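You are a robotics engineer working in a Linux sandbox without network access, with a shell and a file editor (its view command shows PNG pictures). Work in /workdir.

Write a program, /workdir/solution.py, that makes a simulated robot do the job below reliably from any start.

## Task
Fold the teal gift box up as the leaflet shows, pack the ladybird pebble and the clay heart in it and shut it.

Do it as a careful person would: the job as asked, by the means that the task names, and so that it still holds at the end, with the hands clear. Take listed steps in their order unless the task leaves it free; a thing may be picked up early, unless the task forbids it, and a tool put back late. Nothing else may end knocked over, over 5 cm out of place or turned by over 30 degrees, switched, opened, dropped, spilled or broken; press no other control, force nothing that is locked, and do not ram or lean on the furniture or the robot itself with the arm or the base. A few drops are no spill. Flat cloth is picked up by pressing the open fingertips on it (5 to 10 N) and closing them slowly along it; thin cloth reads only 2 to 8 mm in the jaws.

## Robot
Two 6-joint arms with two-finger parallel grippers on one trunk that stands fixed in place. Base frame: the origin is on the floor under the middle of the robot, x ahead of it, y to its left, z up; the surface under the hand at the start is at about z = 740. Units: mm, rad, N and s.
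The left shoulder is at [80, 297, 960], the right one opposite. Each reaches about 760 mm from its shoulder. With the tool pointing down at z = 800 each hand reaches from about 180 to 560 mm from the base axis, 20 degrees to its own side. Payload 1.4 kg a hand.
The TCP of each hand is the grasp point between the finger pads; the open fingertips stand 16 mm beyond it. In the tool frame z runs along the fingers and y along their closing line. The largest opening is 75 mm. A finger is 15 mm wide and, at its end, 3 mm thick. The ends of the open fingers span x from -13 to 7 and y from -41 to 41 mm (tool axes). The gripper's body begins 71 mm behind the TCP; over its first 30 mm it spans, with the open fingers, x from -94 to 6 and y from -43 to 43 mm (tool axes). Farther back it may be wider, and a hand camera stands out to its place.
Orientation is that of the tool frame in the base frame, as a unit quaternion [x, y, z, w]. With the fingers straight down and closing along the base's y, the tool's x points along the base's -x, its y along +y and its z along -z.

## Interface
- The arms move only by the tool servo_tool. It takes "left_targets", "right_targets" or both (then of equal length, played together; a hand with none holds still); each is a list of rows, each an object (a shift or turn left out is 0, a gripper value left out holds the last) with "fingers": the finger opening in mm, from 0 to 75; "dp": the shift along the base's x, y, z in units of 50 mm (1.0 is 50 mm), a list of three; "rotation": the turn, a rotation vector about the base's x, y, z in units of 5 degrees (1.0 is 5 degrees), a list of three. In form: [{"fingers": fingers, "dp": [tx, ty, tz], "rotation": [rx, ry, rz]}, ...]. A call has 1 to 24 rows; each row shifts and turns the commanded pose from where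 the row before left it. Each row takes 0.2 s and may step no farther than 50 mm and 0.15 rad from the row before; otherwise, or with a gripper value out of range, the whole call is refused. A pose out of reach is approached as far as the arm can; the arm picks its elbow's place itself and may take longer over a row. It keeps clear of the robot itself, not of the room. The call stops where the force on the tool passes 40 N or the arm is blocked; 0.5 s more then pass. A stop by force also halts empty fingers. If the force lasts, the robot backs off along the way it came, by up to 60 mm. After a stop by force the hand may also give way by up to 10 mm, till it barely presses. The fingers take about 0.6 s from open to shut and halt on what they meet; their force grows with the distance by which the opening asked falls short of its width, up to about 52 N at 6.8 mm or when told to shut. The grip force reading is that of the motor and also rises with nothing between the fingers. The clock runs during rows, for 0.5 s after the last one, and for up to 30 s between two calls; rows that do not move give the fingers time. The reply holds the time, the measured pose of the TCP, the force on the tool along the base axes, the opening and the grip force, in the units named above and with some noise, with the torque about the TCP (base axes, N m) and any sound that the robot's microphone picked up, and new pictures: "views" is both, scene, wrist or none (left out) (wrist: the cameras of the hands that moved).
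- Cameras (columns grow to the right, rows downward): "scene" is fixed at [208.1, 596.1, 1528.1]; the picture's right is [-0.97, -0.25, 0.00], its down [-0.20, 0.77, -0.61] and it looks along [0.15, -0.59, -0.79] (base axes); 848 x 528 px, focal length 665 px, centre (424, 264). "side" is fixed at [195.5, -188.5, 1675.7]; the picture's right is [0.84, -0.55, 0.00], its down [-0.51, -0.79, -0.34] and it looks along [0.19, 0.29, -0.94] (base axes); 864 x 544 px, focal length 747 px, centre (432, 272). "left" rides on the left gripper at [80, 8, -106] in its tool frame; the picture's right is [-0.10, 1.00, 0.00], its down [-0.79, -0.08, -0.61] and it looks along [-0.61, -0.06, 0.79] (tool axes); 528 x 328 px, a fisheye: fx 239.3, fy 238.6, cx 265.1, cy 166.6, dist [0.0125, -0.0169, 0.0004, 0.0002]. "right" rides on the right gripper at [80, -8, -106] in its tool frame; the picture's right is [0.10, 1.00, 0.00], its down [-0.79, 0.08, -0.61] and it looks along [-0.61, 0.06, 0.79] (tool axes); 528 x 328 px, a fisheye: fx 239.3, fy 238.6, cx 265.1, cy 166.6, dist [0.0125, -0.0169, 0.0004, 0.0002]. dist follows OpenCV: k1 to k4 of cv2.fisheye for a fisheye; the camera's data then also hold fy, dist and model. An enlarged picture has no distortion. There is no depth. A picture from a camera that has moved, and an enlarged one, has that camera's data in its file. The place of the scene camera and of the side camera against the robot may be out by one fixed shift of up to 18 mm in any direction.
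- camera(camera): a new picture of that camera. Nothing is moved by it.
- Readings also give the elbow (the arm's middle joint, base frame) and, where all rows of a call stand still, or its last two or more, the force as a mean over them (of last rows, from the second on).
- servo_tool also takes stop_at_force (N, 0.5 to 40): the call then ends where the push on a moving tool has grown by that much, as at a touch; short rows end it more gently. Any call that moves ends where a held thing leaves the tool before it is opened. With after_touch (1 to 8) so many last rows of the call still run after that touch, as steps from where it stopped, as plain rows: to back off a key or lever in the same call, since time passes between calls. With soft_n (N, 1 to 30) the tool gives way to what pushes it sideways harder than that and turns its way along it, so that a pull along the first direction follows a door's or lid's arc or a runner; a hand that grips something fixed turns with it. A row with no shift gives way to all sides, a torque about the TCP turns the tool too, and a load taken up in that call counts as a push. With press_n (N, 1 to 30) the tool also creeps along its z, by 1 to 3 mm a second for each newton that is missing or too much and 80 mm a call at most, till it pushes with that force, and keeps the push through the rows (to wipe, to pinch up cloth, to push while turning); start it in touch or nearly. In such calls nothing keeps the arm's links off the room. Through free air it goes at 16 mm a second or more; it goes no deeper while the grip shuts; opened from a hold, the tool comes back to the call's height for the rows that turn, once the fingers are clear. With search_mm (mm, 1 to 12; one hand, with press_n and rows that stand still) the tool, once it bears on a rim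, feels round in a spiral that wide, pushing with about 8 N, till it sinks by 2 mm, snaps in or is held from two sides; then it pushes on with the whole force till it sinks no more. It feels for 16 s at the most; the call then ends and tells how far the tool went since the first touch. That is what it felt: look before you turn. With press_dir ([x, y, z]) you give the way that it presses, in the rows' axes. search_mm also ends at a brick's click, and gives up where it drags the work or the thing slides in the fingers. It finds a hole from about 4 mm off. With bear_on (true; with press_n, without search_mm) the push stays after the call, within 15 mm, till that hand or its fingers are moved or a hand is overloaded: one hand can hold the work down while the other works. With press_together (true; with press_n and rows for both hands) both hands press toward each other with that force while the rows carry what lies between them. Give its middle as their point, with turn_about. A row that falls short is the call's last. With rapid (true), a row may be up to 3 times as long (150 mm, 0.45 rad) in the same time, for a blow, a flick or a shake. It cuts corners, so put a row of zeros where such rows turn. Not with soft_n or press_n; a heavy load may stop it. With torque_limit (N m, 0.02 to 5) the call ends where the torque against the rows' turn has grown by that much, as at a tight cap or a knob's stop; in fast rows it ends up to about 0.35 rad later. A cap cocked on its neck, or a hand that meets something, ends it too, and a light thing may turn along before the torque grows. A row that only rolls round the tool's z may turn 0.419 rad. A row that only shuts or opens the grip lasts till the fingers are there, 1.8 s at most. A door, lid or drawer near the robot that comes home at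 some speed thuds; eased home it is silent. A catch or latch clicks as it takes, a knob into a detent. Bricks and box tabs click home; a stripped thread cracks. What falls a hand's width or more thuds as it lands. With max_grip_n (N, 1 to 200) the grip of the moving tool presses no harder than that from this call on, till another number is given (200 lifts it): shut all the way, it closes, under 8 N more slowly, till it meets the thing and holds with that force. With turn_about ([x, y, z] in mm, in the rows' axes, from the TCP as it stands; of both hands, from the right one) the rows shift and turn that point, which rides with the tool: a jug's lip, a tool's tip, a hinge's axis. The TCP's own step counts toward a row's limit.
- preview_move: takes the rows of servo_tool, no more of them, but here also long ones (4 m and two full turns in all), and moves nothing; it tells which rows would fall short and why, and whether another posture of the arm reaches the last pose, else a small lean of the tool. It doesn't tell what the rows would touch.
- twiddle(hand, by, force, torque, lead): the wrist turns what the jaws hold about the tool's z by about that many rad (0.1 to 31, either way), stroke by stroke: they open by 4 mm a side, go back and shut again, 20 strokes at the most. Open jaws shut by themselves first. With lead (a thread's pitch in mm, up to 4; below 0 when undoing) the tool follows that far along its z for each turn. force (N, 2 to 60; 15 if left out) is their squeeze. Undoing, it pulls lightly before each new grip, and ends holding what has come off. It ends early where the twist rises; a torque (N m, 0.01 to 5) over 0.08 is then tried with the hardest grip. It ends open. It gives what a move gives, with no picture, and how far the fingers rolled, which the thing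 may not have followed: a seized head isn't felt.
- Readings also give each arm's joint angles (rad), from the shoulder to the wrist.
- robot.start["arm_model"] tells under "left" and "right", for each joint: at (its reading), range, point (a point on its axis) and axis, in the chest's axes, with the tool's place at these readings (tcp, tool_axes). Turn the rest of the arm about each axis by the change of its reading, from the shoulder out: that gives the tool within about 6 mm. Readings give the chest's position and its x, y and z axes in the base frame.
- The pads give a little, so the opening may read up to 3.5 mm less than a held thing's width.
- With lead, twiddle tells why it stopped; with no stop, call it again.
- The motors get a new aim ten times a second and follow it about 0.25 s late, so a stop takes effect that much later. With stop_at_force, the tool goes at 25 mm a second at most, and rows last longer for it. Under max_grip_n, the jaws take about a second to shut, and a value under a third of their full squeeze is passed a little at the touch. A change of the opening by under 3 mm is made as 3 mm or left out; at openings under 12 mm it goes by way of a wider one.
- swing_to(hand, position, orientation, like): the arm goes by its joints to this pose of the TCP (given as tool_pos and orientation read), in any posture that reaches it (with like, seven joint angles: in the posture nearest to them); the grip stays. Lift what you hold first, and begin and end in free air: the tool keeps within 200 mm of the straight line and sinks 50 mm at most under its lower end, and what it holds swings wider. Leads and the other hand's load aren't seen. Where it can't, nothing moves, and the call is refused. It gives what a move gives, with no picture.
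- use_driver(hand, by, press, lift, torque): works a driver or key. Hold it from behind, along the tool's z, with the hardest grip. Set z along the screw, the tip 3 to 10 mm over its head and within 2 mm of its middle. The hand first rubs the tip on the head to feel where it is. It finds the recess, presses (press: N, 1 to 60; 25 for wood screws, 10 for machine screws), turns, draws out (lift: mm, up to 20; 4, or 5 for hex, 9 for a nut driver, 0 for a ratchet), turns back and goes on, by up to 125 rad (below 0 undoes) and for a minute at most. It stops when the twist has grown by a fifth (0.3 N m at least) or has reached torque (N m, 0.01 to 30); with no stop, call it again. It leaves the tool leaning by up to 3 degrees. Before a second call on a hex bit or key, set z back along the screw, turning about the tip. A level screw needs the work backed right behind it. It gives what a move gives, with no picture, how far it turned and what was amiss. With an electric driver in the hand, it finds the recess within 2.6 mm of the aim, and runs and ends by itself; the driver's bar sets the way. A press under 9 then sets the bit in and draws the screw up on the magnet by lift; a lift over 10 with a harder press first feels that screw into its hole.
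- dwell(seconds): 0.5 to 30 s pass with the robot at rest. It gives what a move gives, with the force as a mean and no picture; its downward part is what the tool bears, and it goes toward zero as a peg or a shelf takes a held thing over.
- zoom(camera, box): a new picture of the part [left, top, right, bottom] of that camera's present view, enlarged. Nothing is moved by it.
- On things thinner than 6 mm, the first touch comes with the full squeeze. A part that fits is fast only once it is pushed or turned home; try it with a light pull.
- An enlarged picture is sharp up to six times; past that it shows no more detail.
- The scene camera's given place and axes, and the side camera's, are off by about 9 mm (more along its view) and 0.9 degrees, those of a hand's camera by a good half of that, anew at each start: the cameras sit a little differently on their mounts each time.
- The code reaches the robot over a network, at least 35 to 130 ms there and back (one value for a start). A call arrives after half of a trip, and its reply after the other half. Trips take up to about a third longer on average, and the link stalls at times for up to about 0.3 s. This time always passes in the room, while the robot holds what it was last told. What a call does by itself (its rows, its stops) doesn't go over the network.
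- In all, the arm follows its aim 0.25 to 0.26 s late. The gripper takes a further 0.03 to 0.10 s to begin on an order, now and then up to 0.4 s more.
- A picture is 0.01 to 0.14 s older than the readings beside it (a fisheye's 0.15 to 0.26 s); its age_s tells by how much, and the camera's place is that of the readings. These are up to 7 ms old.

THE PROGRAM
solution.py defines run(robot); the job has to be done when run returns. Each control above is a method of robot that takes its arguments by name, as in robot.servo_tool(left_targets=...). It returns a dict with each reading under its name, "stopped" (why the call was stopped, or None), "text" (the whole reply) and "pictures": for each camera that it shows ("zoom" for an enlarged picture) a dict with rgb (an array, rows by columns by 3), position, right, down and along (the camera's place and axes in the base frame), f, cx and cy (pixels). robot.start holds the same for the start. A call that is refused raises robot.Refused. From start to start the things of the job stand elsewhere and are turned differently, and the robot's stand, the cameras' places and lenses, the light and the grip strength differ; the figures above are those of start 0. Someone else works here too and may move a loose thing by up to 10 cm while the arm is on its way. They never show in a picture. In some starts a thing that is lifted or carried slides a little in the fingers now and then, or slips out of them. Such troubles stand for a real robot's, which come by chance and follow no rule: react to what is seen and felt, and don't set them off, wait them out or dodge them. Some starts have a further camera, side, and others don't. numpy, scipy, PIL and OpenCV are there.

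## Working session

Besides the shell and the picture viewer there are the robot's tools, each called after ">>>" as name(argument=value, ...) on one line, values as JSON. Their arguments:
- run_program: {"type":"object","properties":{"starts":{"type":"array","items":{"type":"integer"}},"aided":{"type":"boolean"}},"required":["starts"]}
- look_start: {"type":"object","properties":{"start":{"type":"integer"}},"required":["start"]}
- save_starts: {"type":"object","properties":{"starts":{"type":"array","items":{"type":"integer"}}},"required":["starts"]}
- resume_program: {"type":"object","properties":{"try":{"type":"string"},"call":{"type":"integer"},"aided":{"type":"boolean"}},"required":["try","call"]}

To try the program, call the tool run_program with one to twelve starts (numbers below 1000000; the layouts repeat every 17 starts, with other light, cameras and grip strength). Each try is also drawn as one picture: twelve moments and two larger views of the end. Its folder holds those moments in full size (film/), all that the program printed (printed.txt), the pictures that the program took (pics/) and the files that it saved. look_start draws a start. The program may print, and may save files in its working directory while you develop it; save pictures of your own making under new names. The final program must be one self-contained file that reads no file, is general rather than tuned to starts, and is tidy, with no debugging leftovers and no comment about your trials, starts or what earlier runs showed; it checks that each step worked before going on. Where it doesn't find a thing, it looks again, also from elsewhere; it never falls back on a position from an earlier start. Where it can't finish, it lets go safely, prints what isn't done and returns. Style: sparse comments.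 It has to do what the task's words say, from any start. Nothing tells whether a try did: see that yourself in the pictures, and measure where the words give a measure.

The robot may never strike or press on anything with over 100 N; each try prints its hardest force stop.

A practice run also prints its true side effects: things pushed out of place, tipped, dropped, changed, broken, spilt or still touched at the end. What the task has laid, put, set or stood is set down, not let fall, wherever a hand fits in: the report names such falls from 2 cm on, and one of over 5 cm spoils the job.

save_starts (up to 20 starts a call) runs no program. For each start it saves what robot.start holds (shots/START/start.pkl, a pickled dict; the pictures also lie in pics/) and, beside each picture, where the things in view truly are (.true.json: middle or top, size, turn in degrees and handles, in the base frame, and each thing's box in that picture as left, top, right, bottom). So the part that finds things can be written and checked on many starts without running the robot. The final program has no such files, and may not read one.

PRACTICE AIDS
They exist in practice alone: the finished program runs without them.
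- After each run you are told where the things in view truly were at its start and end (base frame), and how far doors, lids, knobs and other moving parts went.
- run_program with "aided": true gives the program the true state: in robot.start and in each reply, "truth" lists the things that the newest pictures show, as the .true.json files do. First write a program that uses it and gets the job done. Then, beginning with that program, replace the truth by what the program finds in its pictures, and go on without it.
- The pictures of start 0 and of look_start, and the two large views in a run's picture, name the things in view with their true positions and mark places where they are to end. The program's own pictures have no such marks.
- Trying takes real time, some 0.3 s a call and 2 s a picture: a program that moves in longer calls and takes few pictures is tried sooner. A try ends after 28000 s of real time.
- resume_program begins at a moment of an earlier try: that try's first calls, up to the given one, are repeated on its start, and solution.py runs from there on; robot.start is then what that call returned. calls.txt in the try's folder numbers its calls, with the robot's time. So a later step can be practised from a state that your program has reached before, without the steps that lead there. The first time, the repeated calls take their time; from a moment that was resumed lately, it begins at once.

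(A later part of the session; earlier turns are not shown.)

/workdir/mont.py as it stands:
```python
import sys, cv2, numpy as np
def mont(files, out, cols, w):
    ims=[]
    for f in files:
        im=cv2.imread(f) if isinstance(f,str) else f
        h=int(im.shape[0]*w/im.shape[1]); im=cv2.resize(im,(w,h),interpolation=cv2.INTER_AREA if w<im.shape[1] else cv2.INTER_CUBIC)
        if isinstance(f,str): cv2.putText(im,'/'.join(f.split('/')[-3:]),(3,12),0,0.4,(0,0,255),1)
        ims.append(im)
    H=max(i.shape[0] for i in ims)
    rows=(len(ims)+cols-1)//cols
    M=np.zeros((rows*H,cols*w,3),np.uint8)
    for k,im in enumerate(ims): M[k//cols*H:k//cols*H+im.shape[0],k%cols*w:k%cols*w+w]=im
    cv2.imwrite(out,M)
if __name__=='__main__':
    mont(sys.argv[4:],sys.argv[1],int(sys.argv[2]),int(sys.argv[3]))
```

View /workdir/v/m.png

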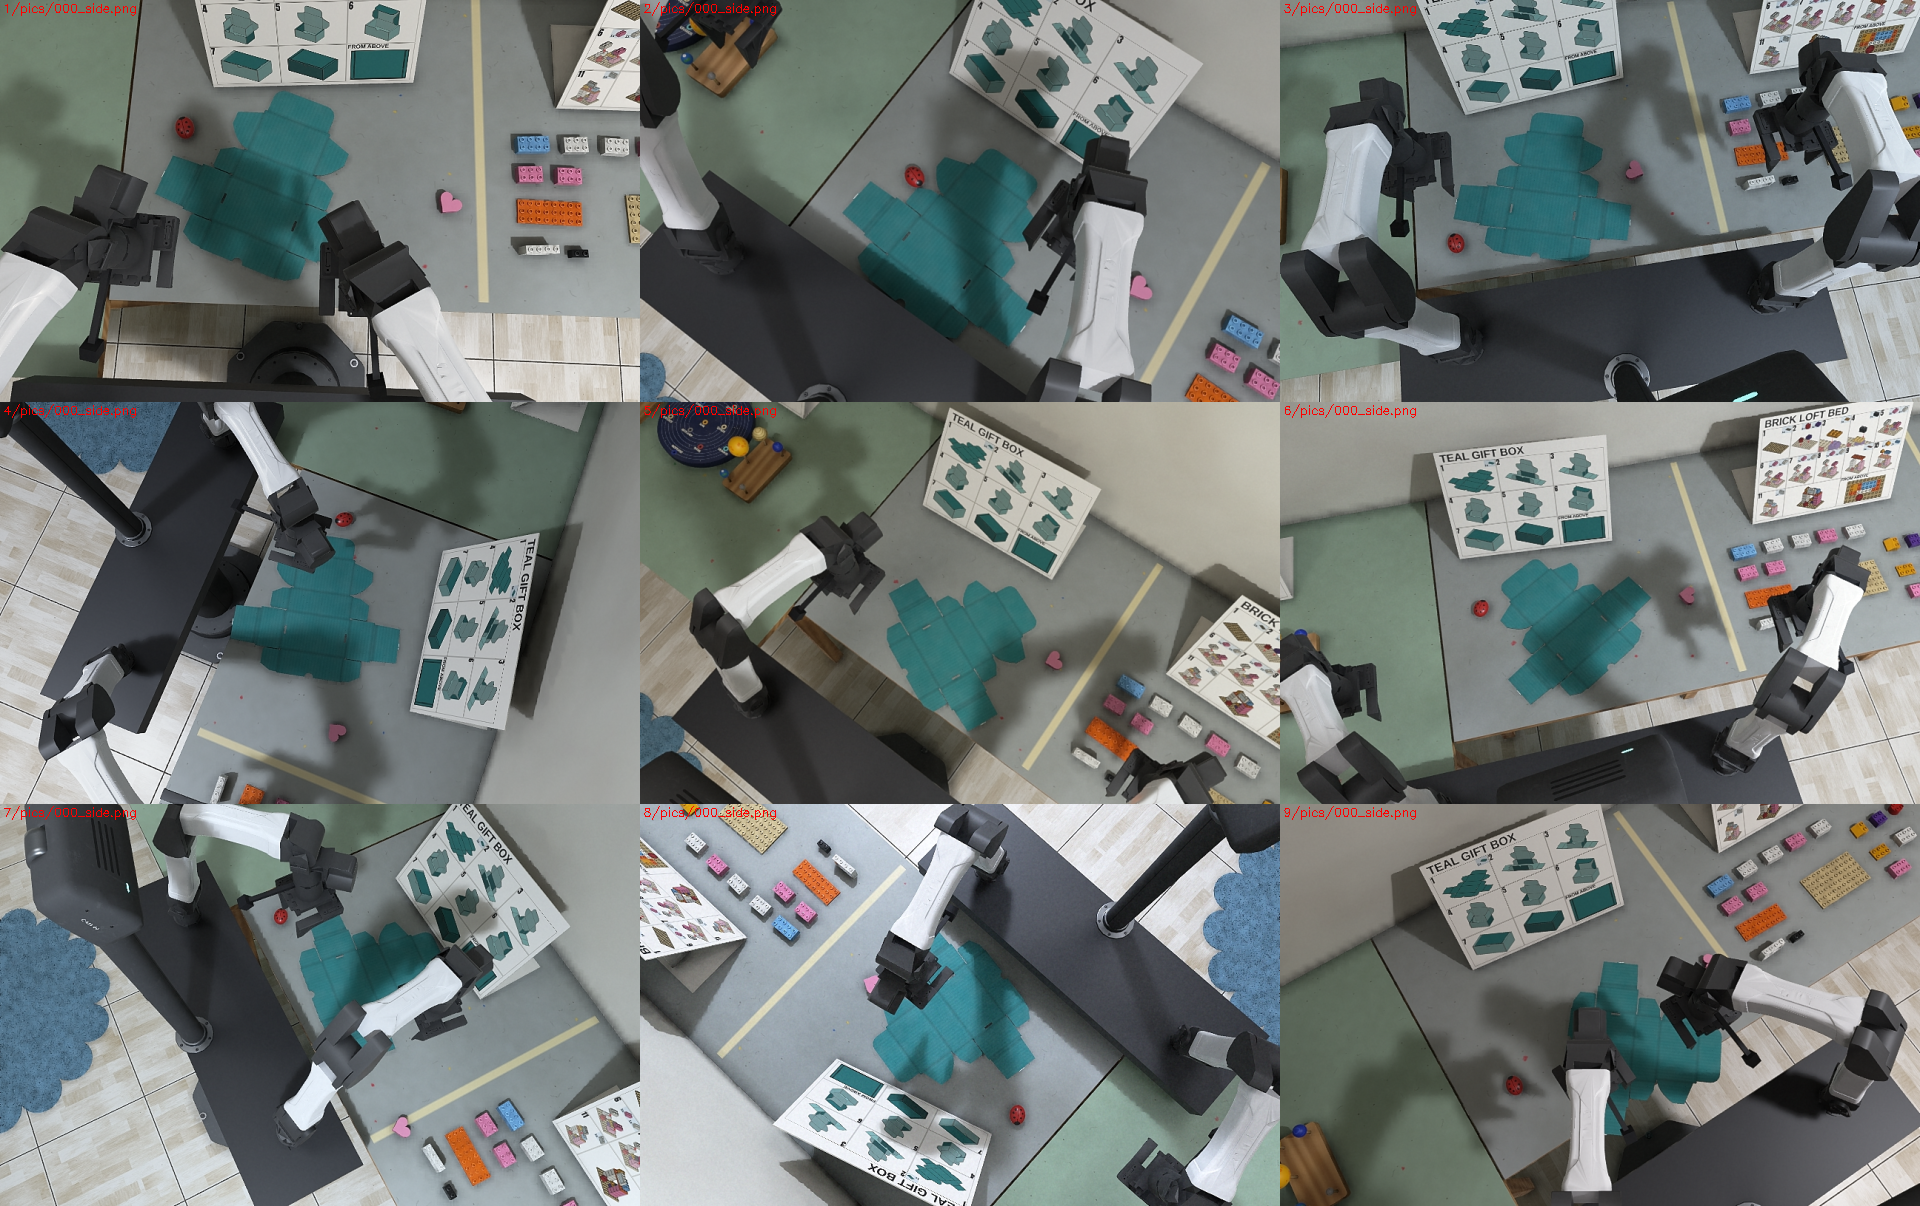

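View /workdir/v/m2.png

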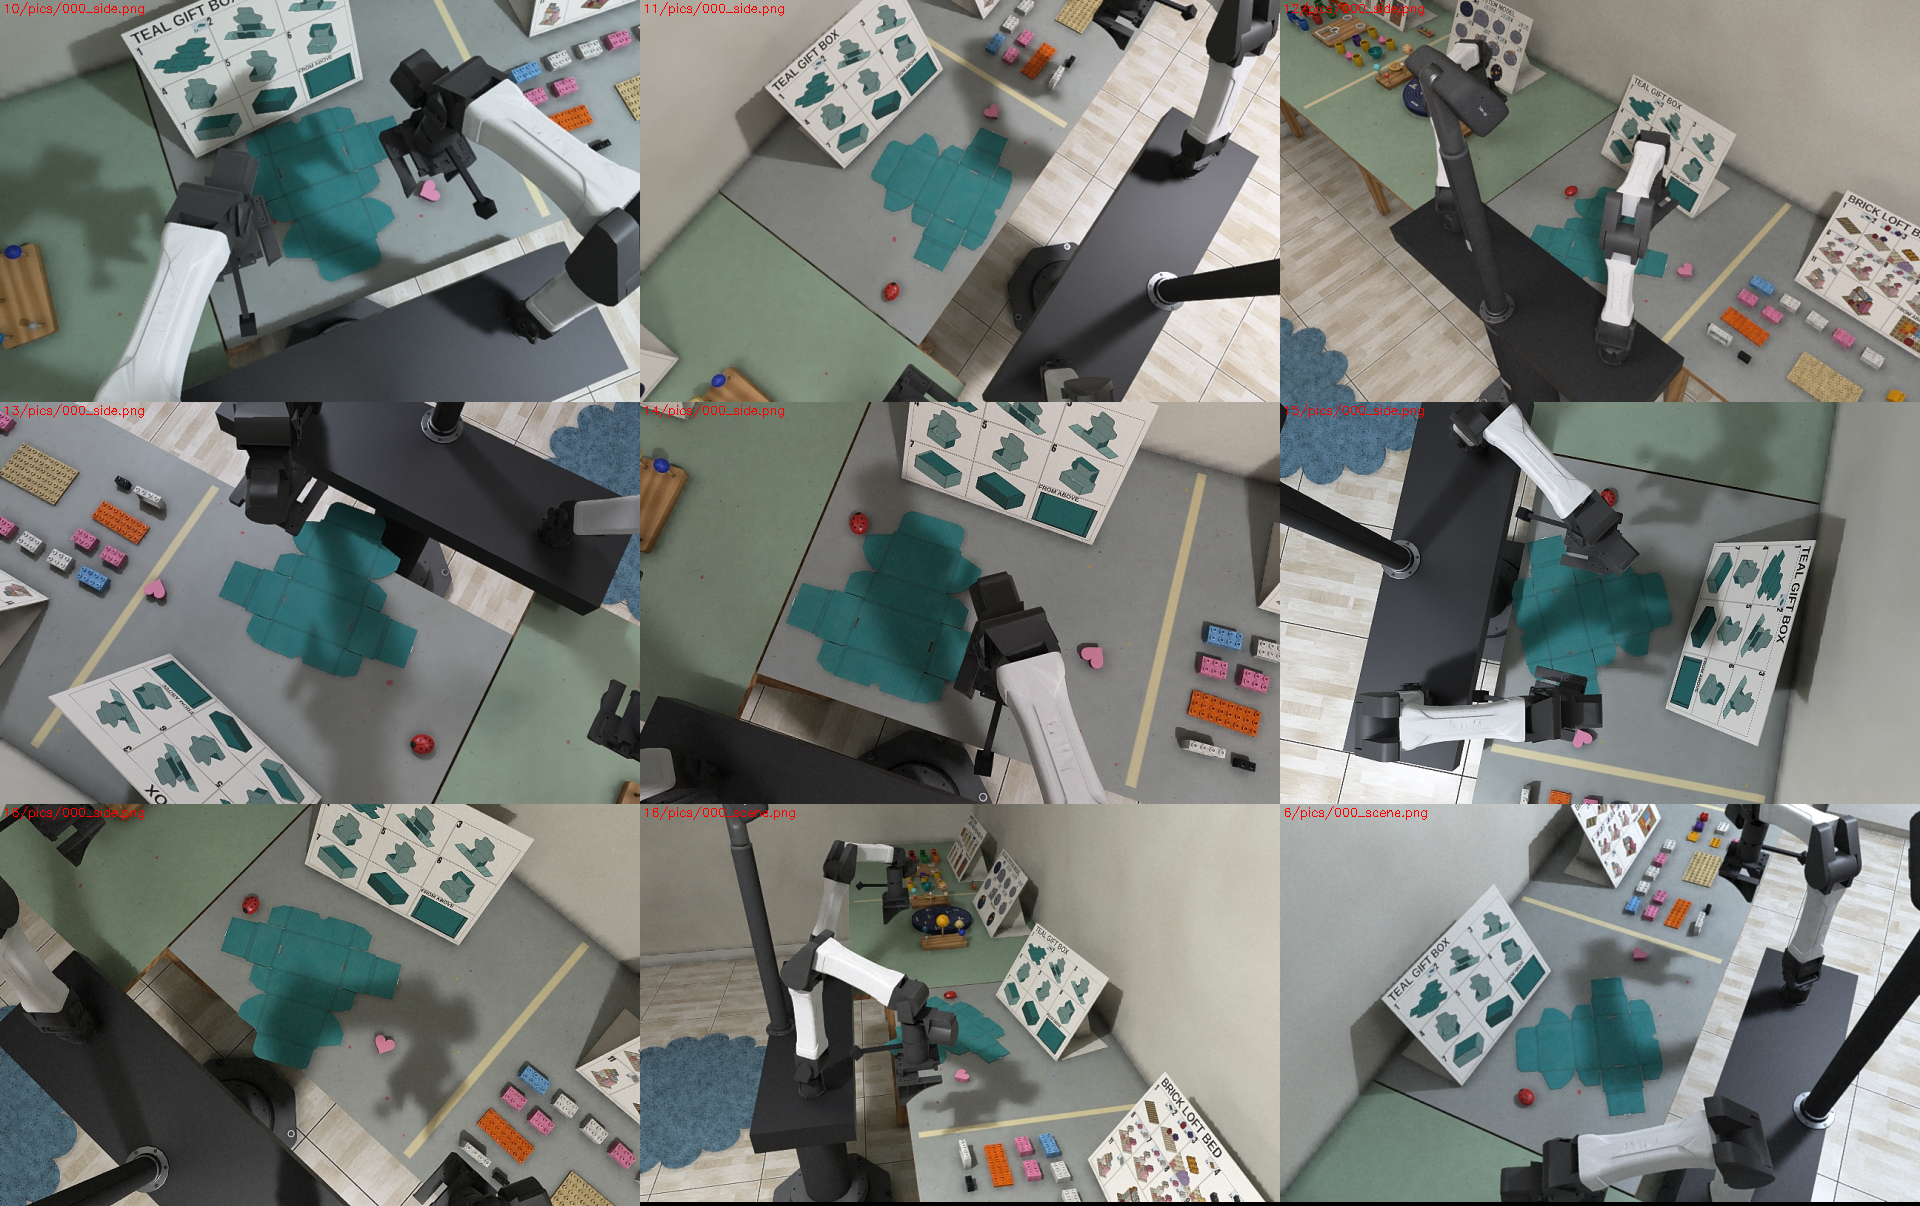

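```bash
cd /workdir; cat > solution.py <<'E'
import numpy as np, pickle
def run(robot):
    print([a for a in dir(robot) if not a.startswith('_')])
    out=[]
    for box in ([200,40,460,215],[205,65,295,125],[280,55,370,115],[360,50,450,110],[215,105,305,170],[290,100,380,165],[360,95,450,160],[225,150,315,215],[295,145,385,210],[365,135,455,200],[280,200,520,420]):
        r=robot.zoom(camera='side',box=box)
        out.append(r)
    print(r['text'])
    print(r.keys())
    for t in r.get('truth',[]): print(t)
    pickle.dump(out,open('zooms.pkl','wb'))
E
```

```text
(no output)
```

>>> run_program(starts=[6], aided=true)

```text
start 6: the program ran to its end; ended at 1 s after 11 calls; force stops 0; side effects: none; picture: runs/002_start6/film.png
truly, at the start (base frame, mm): teal gift box middle [442.0, -62.0, 741.0], turned -59.0 degrees; ladybird pebble middle [575.0, 180.0, 751.0], turned 153.0 degrees; teal gift box inside top [446.0, -60.0, 743.0], turned -59.0 degrees; clay heart middle [496.0, -356.0, 748.0], turned 162.0 degrees; white one-by-four window frame middle [372.0, -543.0, 761.0], turned 93.0 degrees; mercury ball middle [423.0, 613.0, 773.0], turned -170.0 degrees; black one-by-two brick middle [368.0, -624.0, 752.0], turned -88.0 degrees; orange three-by-eight building plate middle [449.0, -575.0, 745.0], turned 89.0 degrees; painting block middle [498.0, 645.0, 750.0], turned -90.0 degrees; pink two-by-three brick middle [524.0, -535.0, 752.0], turned -88.0 degrees; neptune ball middle [573.0, 613.0, 781.0], turned -170.0 degrees; pink two-by-three brick middle [523.0, -613.0, 752.0], turned 89.0 degrees; teal gift box left inner wall middle [350.0, 94.0, 741.0], turned to -0.0 degrees (shut 90.0, open 0.0); light blue two-by-four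 brick middle [587.0, -544.0, 752.0], turned -87.0 degrees; teal gift box left wall top middle [367.0, 65.0, 741.0], turned to -0.0 degrees (shut 90.0, open 0.0); teal gift box right front ear middle [427.0, -189.0, 741.0], turned to -0.0 degrees (shut 90.0, open 0.0)
truly, at the end (base frame, mm): teal gift box middle [442.0, -62.0, 741.0], turned -59.0 degrees; ladybird pebble middle [575.0, 180.0, 751.0], turned 153.0 degrees; teal gift box inside top [446.0, -60.0, 743.0], turned -59.0 degrees; clay heart middle [496.0, -356.0, 748.0], turned 162.0 degrees; white one-by-four window frame middle [372.0, -543.0, 761.0], turned 93.0 degrees; mercury ball middle [423.0, 613.0, 773.0], turned -170.0 degrees; black one-by-two brick middle [368.0, -624.0, 752.0], turned -88.0 degrees; orange three-by-eight building plate middle [449.0, -575.0, 745.0], turned 89.0 degrees; painting block middle [498.0, 645.0, 750.0], turned -90.0 degrees; pink two-by-three brick middle [524.0, -535.0, 752.0], turned -88.0 degrees; neptune ball middle [573.0, 613.0, 781.0], turned -170.0 degrees; pink two-by-three brick middle [523.0, -613.0, 752.0], turned 89.0 degrees; teal gift box left inner wall middle [350.0, 94.0, 741.0], turned to -0.0 degrees (shut 90.0, open 0.0); light blue two-by-four brick middle [587.0, -544.0, 752.0], turned -87.0 degrees; teal gift box left wall top middle [367.0, 65.0, 741.0], turned to -0.0 degrees (shut 90.0, open 0.0); teal gift box right front ear middle [427.0, -189.0, 741.0], turned to -0.0 degrees (shut 90.0, open 0.0)
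truly, parts that move: teal gift box left inner wall turns from 90 (shut) to 0 (open) degrees: -0 at the start, -0 to -0 on the way, -0 at the end; teal gift box left wall top turns from 90 (shut) to 0 (open) degrees: -0 at the start, -0 to -0 on the way, -0 at the end; teal gift box right front ear turns from 90 (shut) to 0 (open) degrees: -0 at the start, -0 to -0 on the way, -0 at the end
2.0, -62.0, 741.0], 'size': [166.0, 98.0, 3.0], 'yaw': -59.0, 'tilt': 0, 'foot_top_z': [740.0, 743.0]}
{'name': 'ladybird pebble', 'centre': [575.0, 180.0, 751.0], 'size': [48.0, 38.0, 22.0], 'yaw': 153.0, 'tilt': 0, 'foot_top_z': [740.0, 762.0]}
{'name': 'teal gift box inside', 'top': [446.0, -60.0, 743.0], 'size': [122.0, 71.0], 'yaw': -59.0}
{'name': 'clay heart', 'centre': [496.0, -356.0, 748.0], 'size': [48.0, 40.0, 17.0], 'yaw': 162.0, 'tilt': 0, 'foot_top_z': [740.0, 757.0]}
{'name': 'white one-by-four window frame', 'centre': [372.0, -543.0, 761.0], 'size': [64.0, 16.0, 43.0], 'yaw': 93.0, 'tilt': 0, 'foot_top_z': [740.0, 783.0]}
{'name': 'mercury ball', 'centre': [423.0, 613.0, 773.0], 'size': [16.0, 16.0, 56.0], 'yaw': -170.0, 'tilt': 0, 'foot_top_z': [745.0, 801.0]}
{'name': 'black one-by-two brick', 'centre': [368.0, -624.0, 752.0], 'size': [32.0, 16.0, 23.0], 'yaw': -88.0, 'tilt': 0, 'foot_top_z': [740.0, 763.0]}
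{'name': 'orange three-by-eight building plate', 'centre': [449.0, -575.0, 745.0], 'size': [128.0, 48.0, 11.0], 'yaw': 89.0, 'tilt': 0, 'foot_top_z': [740.0, 751.0]}
{'name': 'painting block', 'centre': [498.0, 645.0, 750.0], 'size': [100.0, 190.0, 20.0], 'yaw': -90.0, 'tilt': 0, 'foot_top_z': [740.0, 760.0]}
{'name': 'pink two-by-three brick', 'centre': [524.0, -535.0, 752.0], 'size': [48.0, 32.0, 23.0], 'yaw': -88.0, 'tilt': 0, 'foot_top_z': [740.0, 763.0]}
{'name': 'neptune ball', 'centre': [573.0, 613.0, 781.0], 'size': [29.0, 29.0, 72.0], 'yaw': -170.0, 'tilt': 0, 'foot_top_z': [745.0, 818.0]}
{'name': 'pink two-by-three brick', 'centre': [523.0, -613.0, 752.0], 'size': [48.0, 32.0, 23.0], 'yaw': 89.0, 'tilt': 0, 'foot_top_z': [740.0, 763.0]}
{'name': 'teal gift box left inner wall', 'centre': [350.0, 94.0, 741.0], 'handles': [[338.0, 113.0, 741.0]], 'moves': 'turns', 'axis': [0.86, 0.51, 0.0], 'pivot': [365.0, 68.0, 741.0], 'now': -0.0, 'shut_open': [90.0, 0.0]}
{'name': 'light blue two-by-four brick', 'centre': [587.0, -544.0, 752.0], 'size': [64.0, 32.0, 23.0], 'yaw': -87.0, 'tilt': 0, 'foot_top_z': [740.0, 763.0]}
{'name': 'teal gift box left wall top', 'centre': [367.0, 65.0, 741.0], 'moves': 'turns', 'axis': [0.86, 0.51, 0.0], 'pivot': [368.0, 62.0, 741.0], 'now': -0.0, 'shut_open': [90.0, 0.0]}
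{'name': 'teal gift box right front ear', 'centre': [427.0, -189.0, 741.0], 'handles': [[438.0, -200.0, 741.0]], 'moves': 'turns', 'axis': [-0.86, -0.51, 0.0], 'pivot': [414.0, -171.0, 741.0], 'now': -0.0, 'shut_open': [90.0, 0.0]}
```

```bash
cd /workdir; ls -R runs | head -50; head -c 2500 runs/002_start6/printed.txt; cat runs/002_start6/calls.txt | head -5;  python3 -c "
import cv2,glob
for f in sorted(glob.glob('runs/002_start6/pics/*.png')): print(f,cv2.imread(f).shape)"
```

```text
runs:
002_start6

runs/002_start6:
calls.txt
film
film.png
pics
printed.txt
solution.py
zooms.pkl

runs/002_start6/film:
00_0s.png
01_0s.png
02_0s.png
03_0s.png
04_0s.png
05_0s.png
06_1s.png
07_1s.png
08_1s.png
09_1s.png
10_1s.png
11_1s.png

runs/002_start6/pics:
000_left.json
000_left.png
000_right.json
000_right.png
000_scene.json
000_scene.png
000_side.json
000_side.png
001_zoom.json
001_zoom.png
002_zoom.json
002_zoom.png
003_zoom.json
003_zoom.png
004_zoom.json
004_zoom.png
005_zoom.json
005_zoom.png
006_zoom.json
006_zoom.png
007_zoom.json
007_zoom.png
008_zoom.json
['Refused', 'start']
2.47 times; it has an f, cx and cy of its own
dict_keys(['stopped', 'text', '2.47 times; it has an f, cx and cy of its own', 'truth', 'pictures'])
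{'name': 'teal gift box', 'centre': [442.0, -62.0, 741.0], 'size': [166.0, 98.0, 3.0], 'yaw': -59.0, 'tilt': 0, 'foot_top_z': [740.0, 743.0]}
{'name': 'ladybird pebble', 'centre': [575.0, 180.0, 751.0], 'size': [48.0, 38.0, 22.0], 'yaw': 153.0, 'tilt': 0, 'foot_top_z': [740.0, 762.0]}
{'name': 'teal gift box inside', 'top': [446.0, -60.0, 743.0], 'size': [122.0, 71.0], 'yaw': -59.0}
{'name': 'clay heart', 'centre': [496.0, -356.0, 748.0], 'size': [48.0, 40.0, 17.0], 'yaw': 162.0, 'tilt': 0, 'foot_top_z': [740.0, 757.0]}
{'name': 'white one-by-four window frame', 'centre': [372.0, -543.0, 761.0], 'size': [64.0, 16.0, 43.0], 'yaw': 93.0, 'tilt': 0, 'foot_top_z': [740.0, 783.0]}
{'name': 'mercury ball', 'centre': [423.0, 613.0, 773.0], 'size': [16.0, 16.0, 56.0], 'yaw': -170.0, 'tilt': 0, 'foot_top_z': [745.0, 801.0]}
{'name': 'black one-by-two brick', 'centre': [368.0, -624.0, 752.0], 'size': [32.0, 16.0, 23.0], 'yaw': -88.0, 'tilt': 0, 'foot_top_z': [740.0, 763.0]}
{'name': 'orange three-by-eight building plate', 'centre': [449.0, -575.0, 745.0], 'size': [128.0, 48.0, 11.0], 'yaw': 89.0, 'tilt': 0, 'foot_top_z': [740.0, 751.0]}
{'name': 'painting block', 'centre': [498.0, 645.0, 750.0], 'size': [100.0, 190.0, 20.0], 'yaw': -90.0, 'tilt': 0, 'foot_top_z': [740.0, 760.0]}
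{'name': 'pink two-by-three brick', 'centre': [524.0, -535.0, 752.0], 'size': [48.0, 32.0, 23.0], 'yaw': -88.0, 'tilt': 0, 'foot_top_z': [740.0, 763.0]}
{'name': 'neptune ball', 'centre': [573.0, 613.0, 781.0], 'size': [29.0, 29.0, 72.0], 'yaw': -170.0, 'tilt': 0, 'foot_top_z': [745.0, 818.0]}
{'name': 'pink two-by-three brick', 'centre': [523.0, -613.0, 752.0], 'size': [48.0, 32.0, 23.0], 'yaw': 89.0, 'tilt': 0, 'foot_top_z': [740.0, 763.0]}
{'name': 'teal gift box left inner wall', 'centre': [350.0, 94.0, 741.0], 'handles': [[338.0, 113.0, 741.0]], 'moves': 'turns', 'axis': [0.86, 0.51, 0.0], 'pivot': [365.0, 68.0, 741.0], 'now': -0.0, 'shut_open': [90.0, 0.0]}
{'name': 'light blue two-by-four brick', 'centre': [587.0, -544.0, 752.0], 'size': [64.0, 32.0, 23.0], 'yaw': -87.0, 'tilt': 0, 'foot_top_z': [740.0, 763.0]}
{'name': 'teal gift box left wall top', 'centre': [367.0, 65.0, 741.0], 'moves': 'turns', 'axis': [0.86, 0.51, 0.0], 'pivot': [368.0, 62.0, 741.0], 'now': -0.0, 'shut_open': [90.0, 0.0]}
{'name': 'teal gift box r1 0.1 s zoom
2 0.2 s zoom
3 0.3 s zoom
4 0.4 s zoom
5 0.5 s zoom
runs/002_start6/pics/000_left.png (328, 528, 3)
runs/002_start6/pics/000_right.png (328, 528, 3)
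runs/002_start6/pics/000_scene.png (528, 848, 3)
runs/002_start6/pics/000_side.png (544, 864, 3)
runs/002_start6/pics/001_zoom.png (544, 864, 3)
runs/002_start6/pics/002_zoom.png (544, 864, 3)
runs/002_start6/pics/003_zoom.png (544, 864, 3)
runs/002_start6/pics/004_zoom.png (544, 864, 3)
runs/002_start6/pics/005_zoom.png (544, 864, 3)
runs/002_start6/pics/006_zoom.png (544, 864, 3)
runs/002_start6/pics/007_zoom.png (544, 864, 3)
runs/002_start6/pics/008_zoom.png (544, 864, 3)
runs/002_start6/pics/009_zoom.png (544, 864, 3)
runs/002_start6/pics/010_zoom.png (544, 864, 3)
runs/002_start6/pics/011_zoom.png (544, 864, 3)
```

```bash
cd /workdir; python3 mont.py v/m.png 3 600 runs/002_start6/pics/00[2-9]_zoom.png runs/002_start6/pics/010_zoom.png
```

```text
(no output)
```

View /workdir/v/m.png

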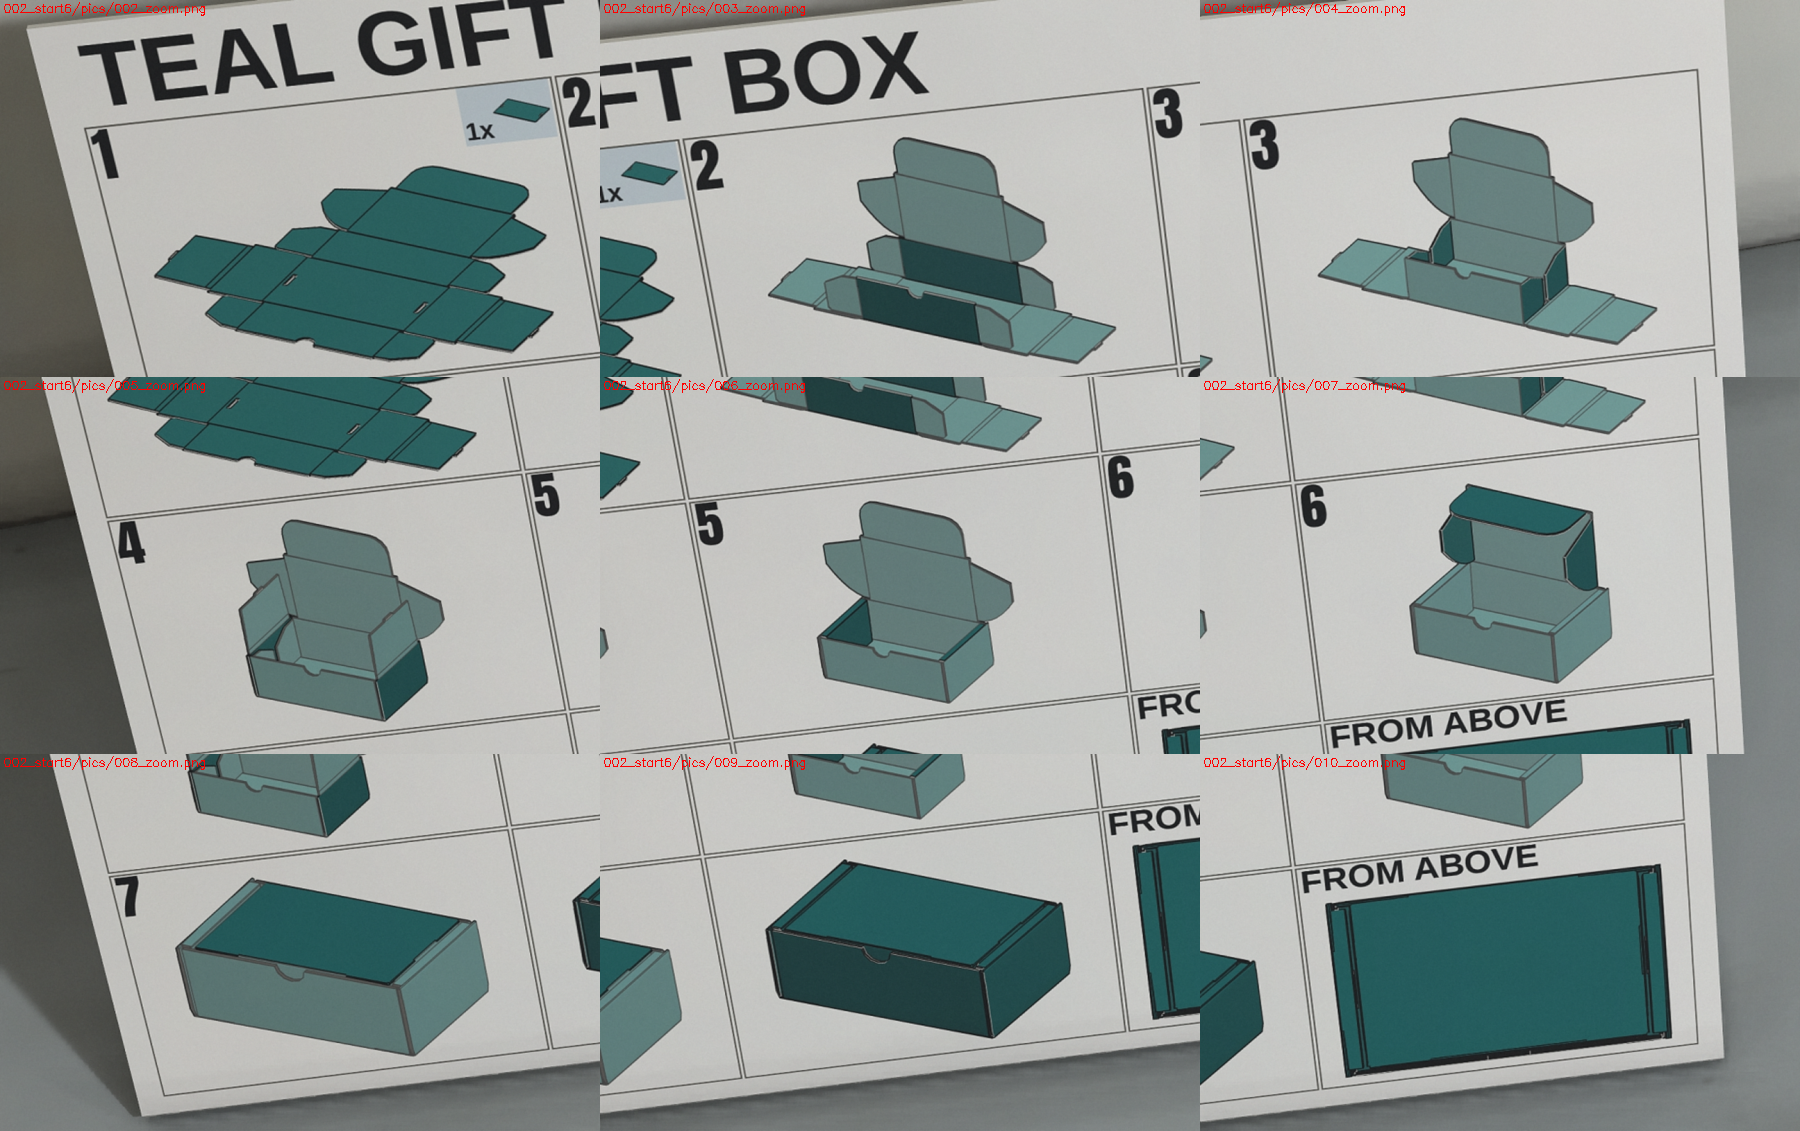

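View /workdir/runs/002_start6/pics/011_zoom.png

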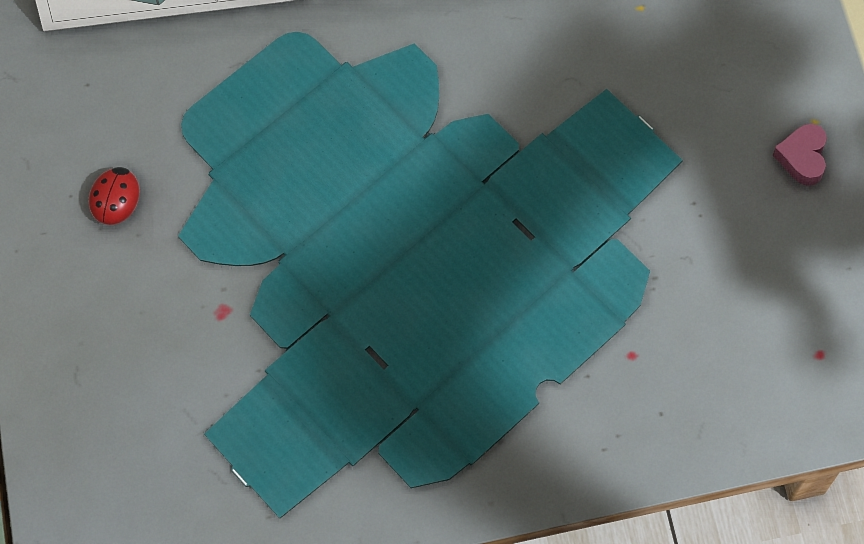

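```bash
cd /workdir; cat > t2.py <<'E'
import pickle, json, glob, numpy as np, collections
D=collections.defaultdict(lambda: collections.defaultdict(list))
for i in range(17):
    T={}
    for f in glob.glob(f'shots/{i}/pics/*.true.json'):
        for t in json.load(open(f))['things']: T[t['name']]=t
    b=T['teal gift box']; a=np.radians(b['yaw']); R=np.array([[np.cos(a),-np.sin(a),0],[np.sin(a),np.cos(a),0],[0,0,1]]); c=np.array(b['centre']); c[2]=740
    for n,t in T.items():
        if 'pivot' in t:
            D[n]['c'].append(R.T@(t['centre']-c)); D[n]['p'].append(R.T@(t['pivot']-c)); D[n]['a'].append(R.T@t['axis']); D[n]['so'].append(t['shut_open'])
            if 'handles' in t: D[n]['h'].append(R.T@(t['handles'][0]-c))
for n in sorted(D): print(n,len(D[n]['c']),{k:np.round(np.mean(v,0),1).tolist() for k,v in D[n].items()})
import cv2
p=pickle.load(open('runs/002_start6/zooms.pkl','rb'))[-1]['pictures']['zoom']
print({k:v for k,v in p.items() if k!='rgb'})
a=np.radians(-59); R=np.array([[np.cos(a),-np.sin(a),0],[np.sin(a),np.cos(a),0],[0,0,1]])
s=3
X,Y=np.meshgrid(np.arange(-240,240,1/s),np.arange(280,-140,-1/s))
P=np.stack([X,Y,0*X],-1)@R.T+[442,-62,743]-p['position']
u=P@p['right']/(P@p['along'])*p['f']+p['cx']; v=P@p['down']/(P@p['along'])*p['f']+p['cy']
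im=cv2.remap(p['rgb'][...,::-1].copy(),u.astype('f4'),v.astype('f4'),cv2.INTER_CUBIC)
im=np.clip(im*1.7,0,255).astype('u1')
cv2.imwrite('v/rect.png',im)
E
python3 t2.py
```

```text
teal gift box back wall 12 {'c': [0.1, 79.6, 1.0], 'p': [0.1, 49.2, 1.0], 'a': [1.0, 0.0, 0.0], 'so': [90.0, 0.0]}
teal gift box front wall 10 {'c': [-0.0, -79.1, 1.0], 'p': [0.1, -48.9, 1.0], 'a': [-1.0, -0.0, 0.0], 'so': [90.0, 0.0]}
teal gift box left back ear 10 {'c': [-101.0, 78.2, 1.0], 'p': [-79.6, 80.1, 1.0], 'a': [-0.0, 1.0, 0.0], 'so': [90.0, 0.0], 'h': [-116.8, 74.2, 1.0]}
teal gift box left front ear 7 {'c': [-101.3, -78.2, 1.0], 'p': [-79.7, -80.4, 1.0], 'a': [-0.0, 1.0, 0.0], 'so': [90.0, 0.0], 'h': [-116.7, -74.4, 1.0]}
teal gift box left inner wall 10 {'c': [-180.7, -0.1, 1.0], 'p': [-150.9, -0.3, 1.0], 'a': [-0.0, 1.0, 0.0], 'so': [90.0, 0.0], 'h': [-203.1, -0.2, 1.0]}
teal gift box left lid wing 7 {'c': [-93.9, 157.2, 1.0], 'p': [-71.8, 155.8, 1.0], 'a': [0.0, 1.0, 0.0], 'so': [90.0, 0.0], 'h': [-115.9, 166.2, 1.0]}
teal gift box left outer wall 9 {'c': [-113.8, -0.4, 1.0], 'p': [-83.1, -0.3, 1.0], 'a': [-0.0, 1.0, 0.0], 'so': [90.0, 0.0]}
teal gift box left wall top 11 {'c': [-147.8, -0.2, 1.0], 'p': [-144.1, -0.2, 1.0], 'a': [-0.0, 1.0, 0.0], 'so': [90.0, 0.0]}
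teal gift box lid 8 {'c': [0.0, 157.6, 1.0], 'p': [0.1, 110.1, 1.0], 'a': [1.0, 0.0, 0.0], 'so': [90.0, 0.0]}
teal gift box right back ear 9 {'c': [101.3, 78.0, 1.0], 'p': [80.0, 80.2, 1.0], 'a': [0.0, -1.0, 0.0], 'so': [90.0, 0.0], 'h': [116.9, 74.1, 1.0]}
teal gift box right front ear 10 {'c': [101.2, -78.0, 1.0], 'p': [79.7, -80.3, 1.0], 'a': [-0.0, -1.0, 0.0], 'so': [90.0, 0.0], 'h': [117.0, -74.4, 1.0]}
teal gift box right inner wall 12 {'c': [180.8, 0.0, 1.0], 'p': [151.1, -0.0, 1.0], 'a': [0.0, -1.0, 0.0], 'so': [90.0, 0.0], 'h': [203.2, 0.1, 1.0]}
teal gift box right lid wing 9 {'c': [94.2, 156.9, 1.0], 'p': [72.2, 155.8, 1.0], 'a': [0.0, -1.0, 0.0], 'so': [90.0, 0.0], 'h': [116.0, 166.5, 1.0]}
teal gift box right outer wall 9 {'c': [114.0, -0.1, 1.0], 'p': [83.2, -0.1, 1.0], 'a': [0.0, -1.0, 0.0], 'so': [90.0, 0.0]}
teal gift box right wall top 11 {'c': [147.8, 0.1, 1.0], 'p': [144.3, 0.1, 1.0], 'a': [0.0, -1.0, 0.0], 'so': [90.0, 0.0]}
teal gift box tuck flap 5 {'c': [0.2, 231.4, 1.0], 'p': [-0.1, 204.3, 1.0], 'a': [1.0, 0.0, 0.0], 'so': [90.0, 0.0], 'h': [0.2, 250.6, 1.0]}
{'position': array([ -51.4,   18.2, 2093.7]), 'right': array([-0.2169, -0.9762,  0.    ]), 'down': array([-0.8944,  0.1987, -0.4007]), 'along': array([ 0.3912, -0.0869, -0.9162]), 'f': 1847.9, 'cx': 511.1, 'cy': 178.0, 'age_s': 0.021}
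```

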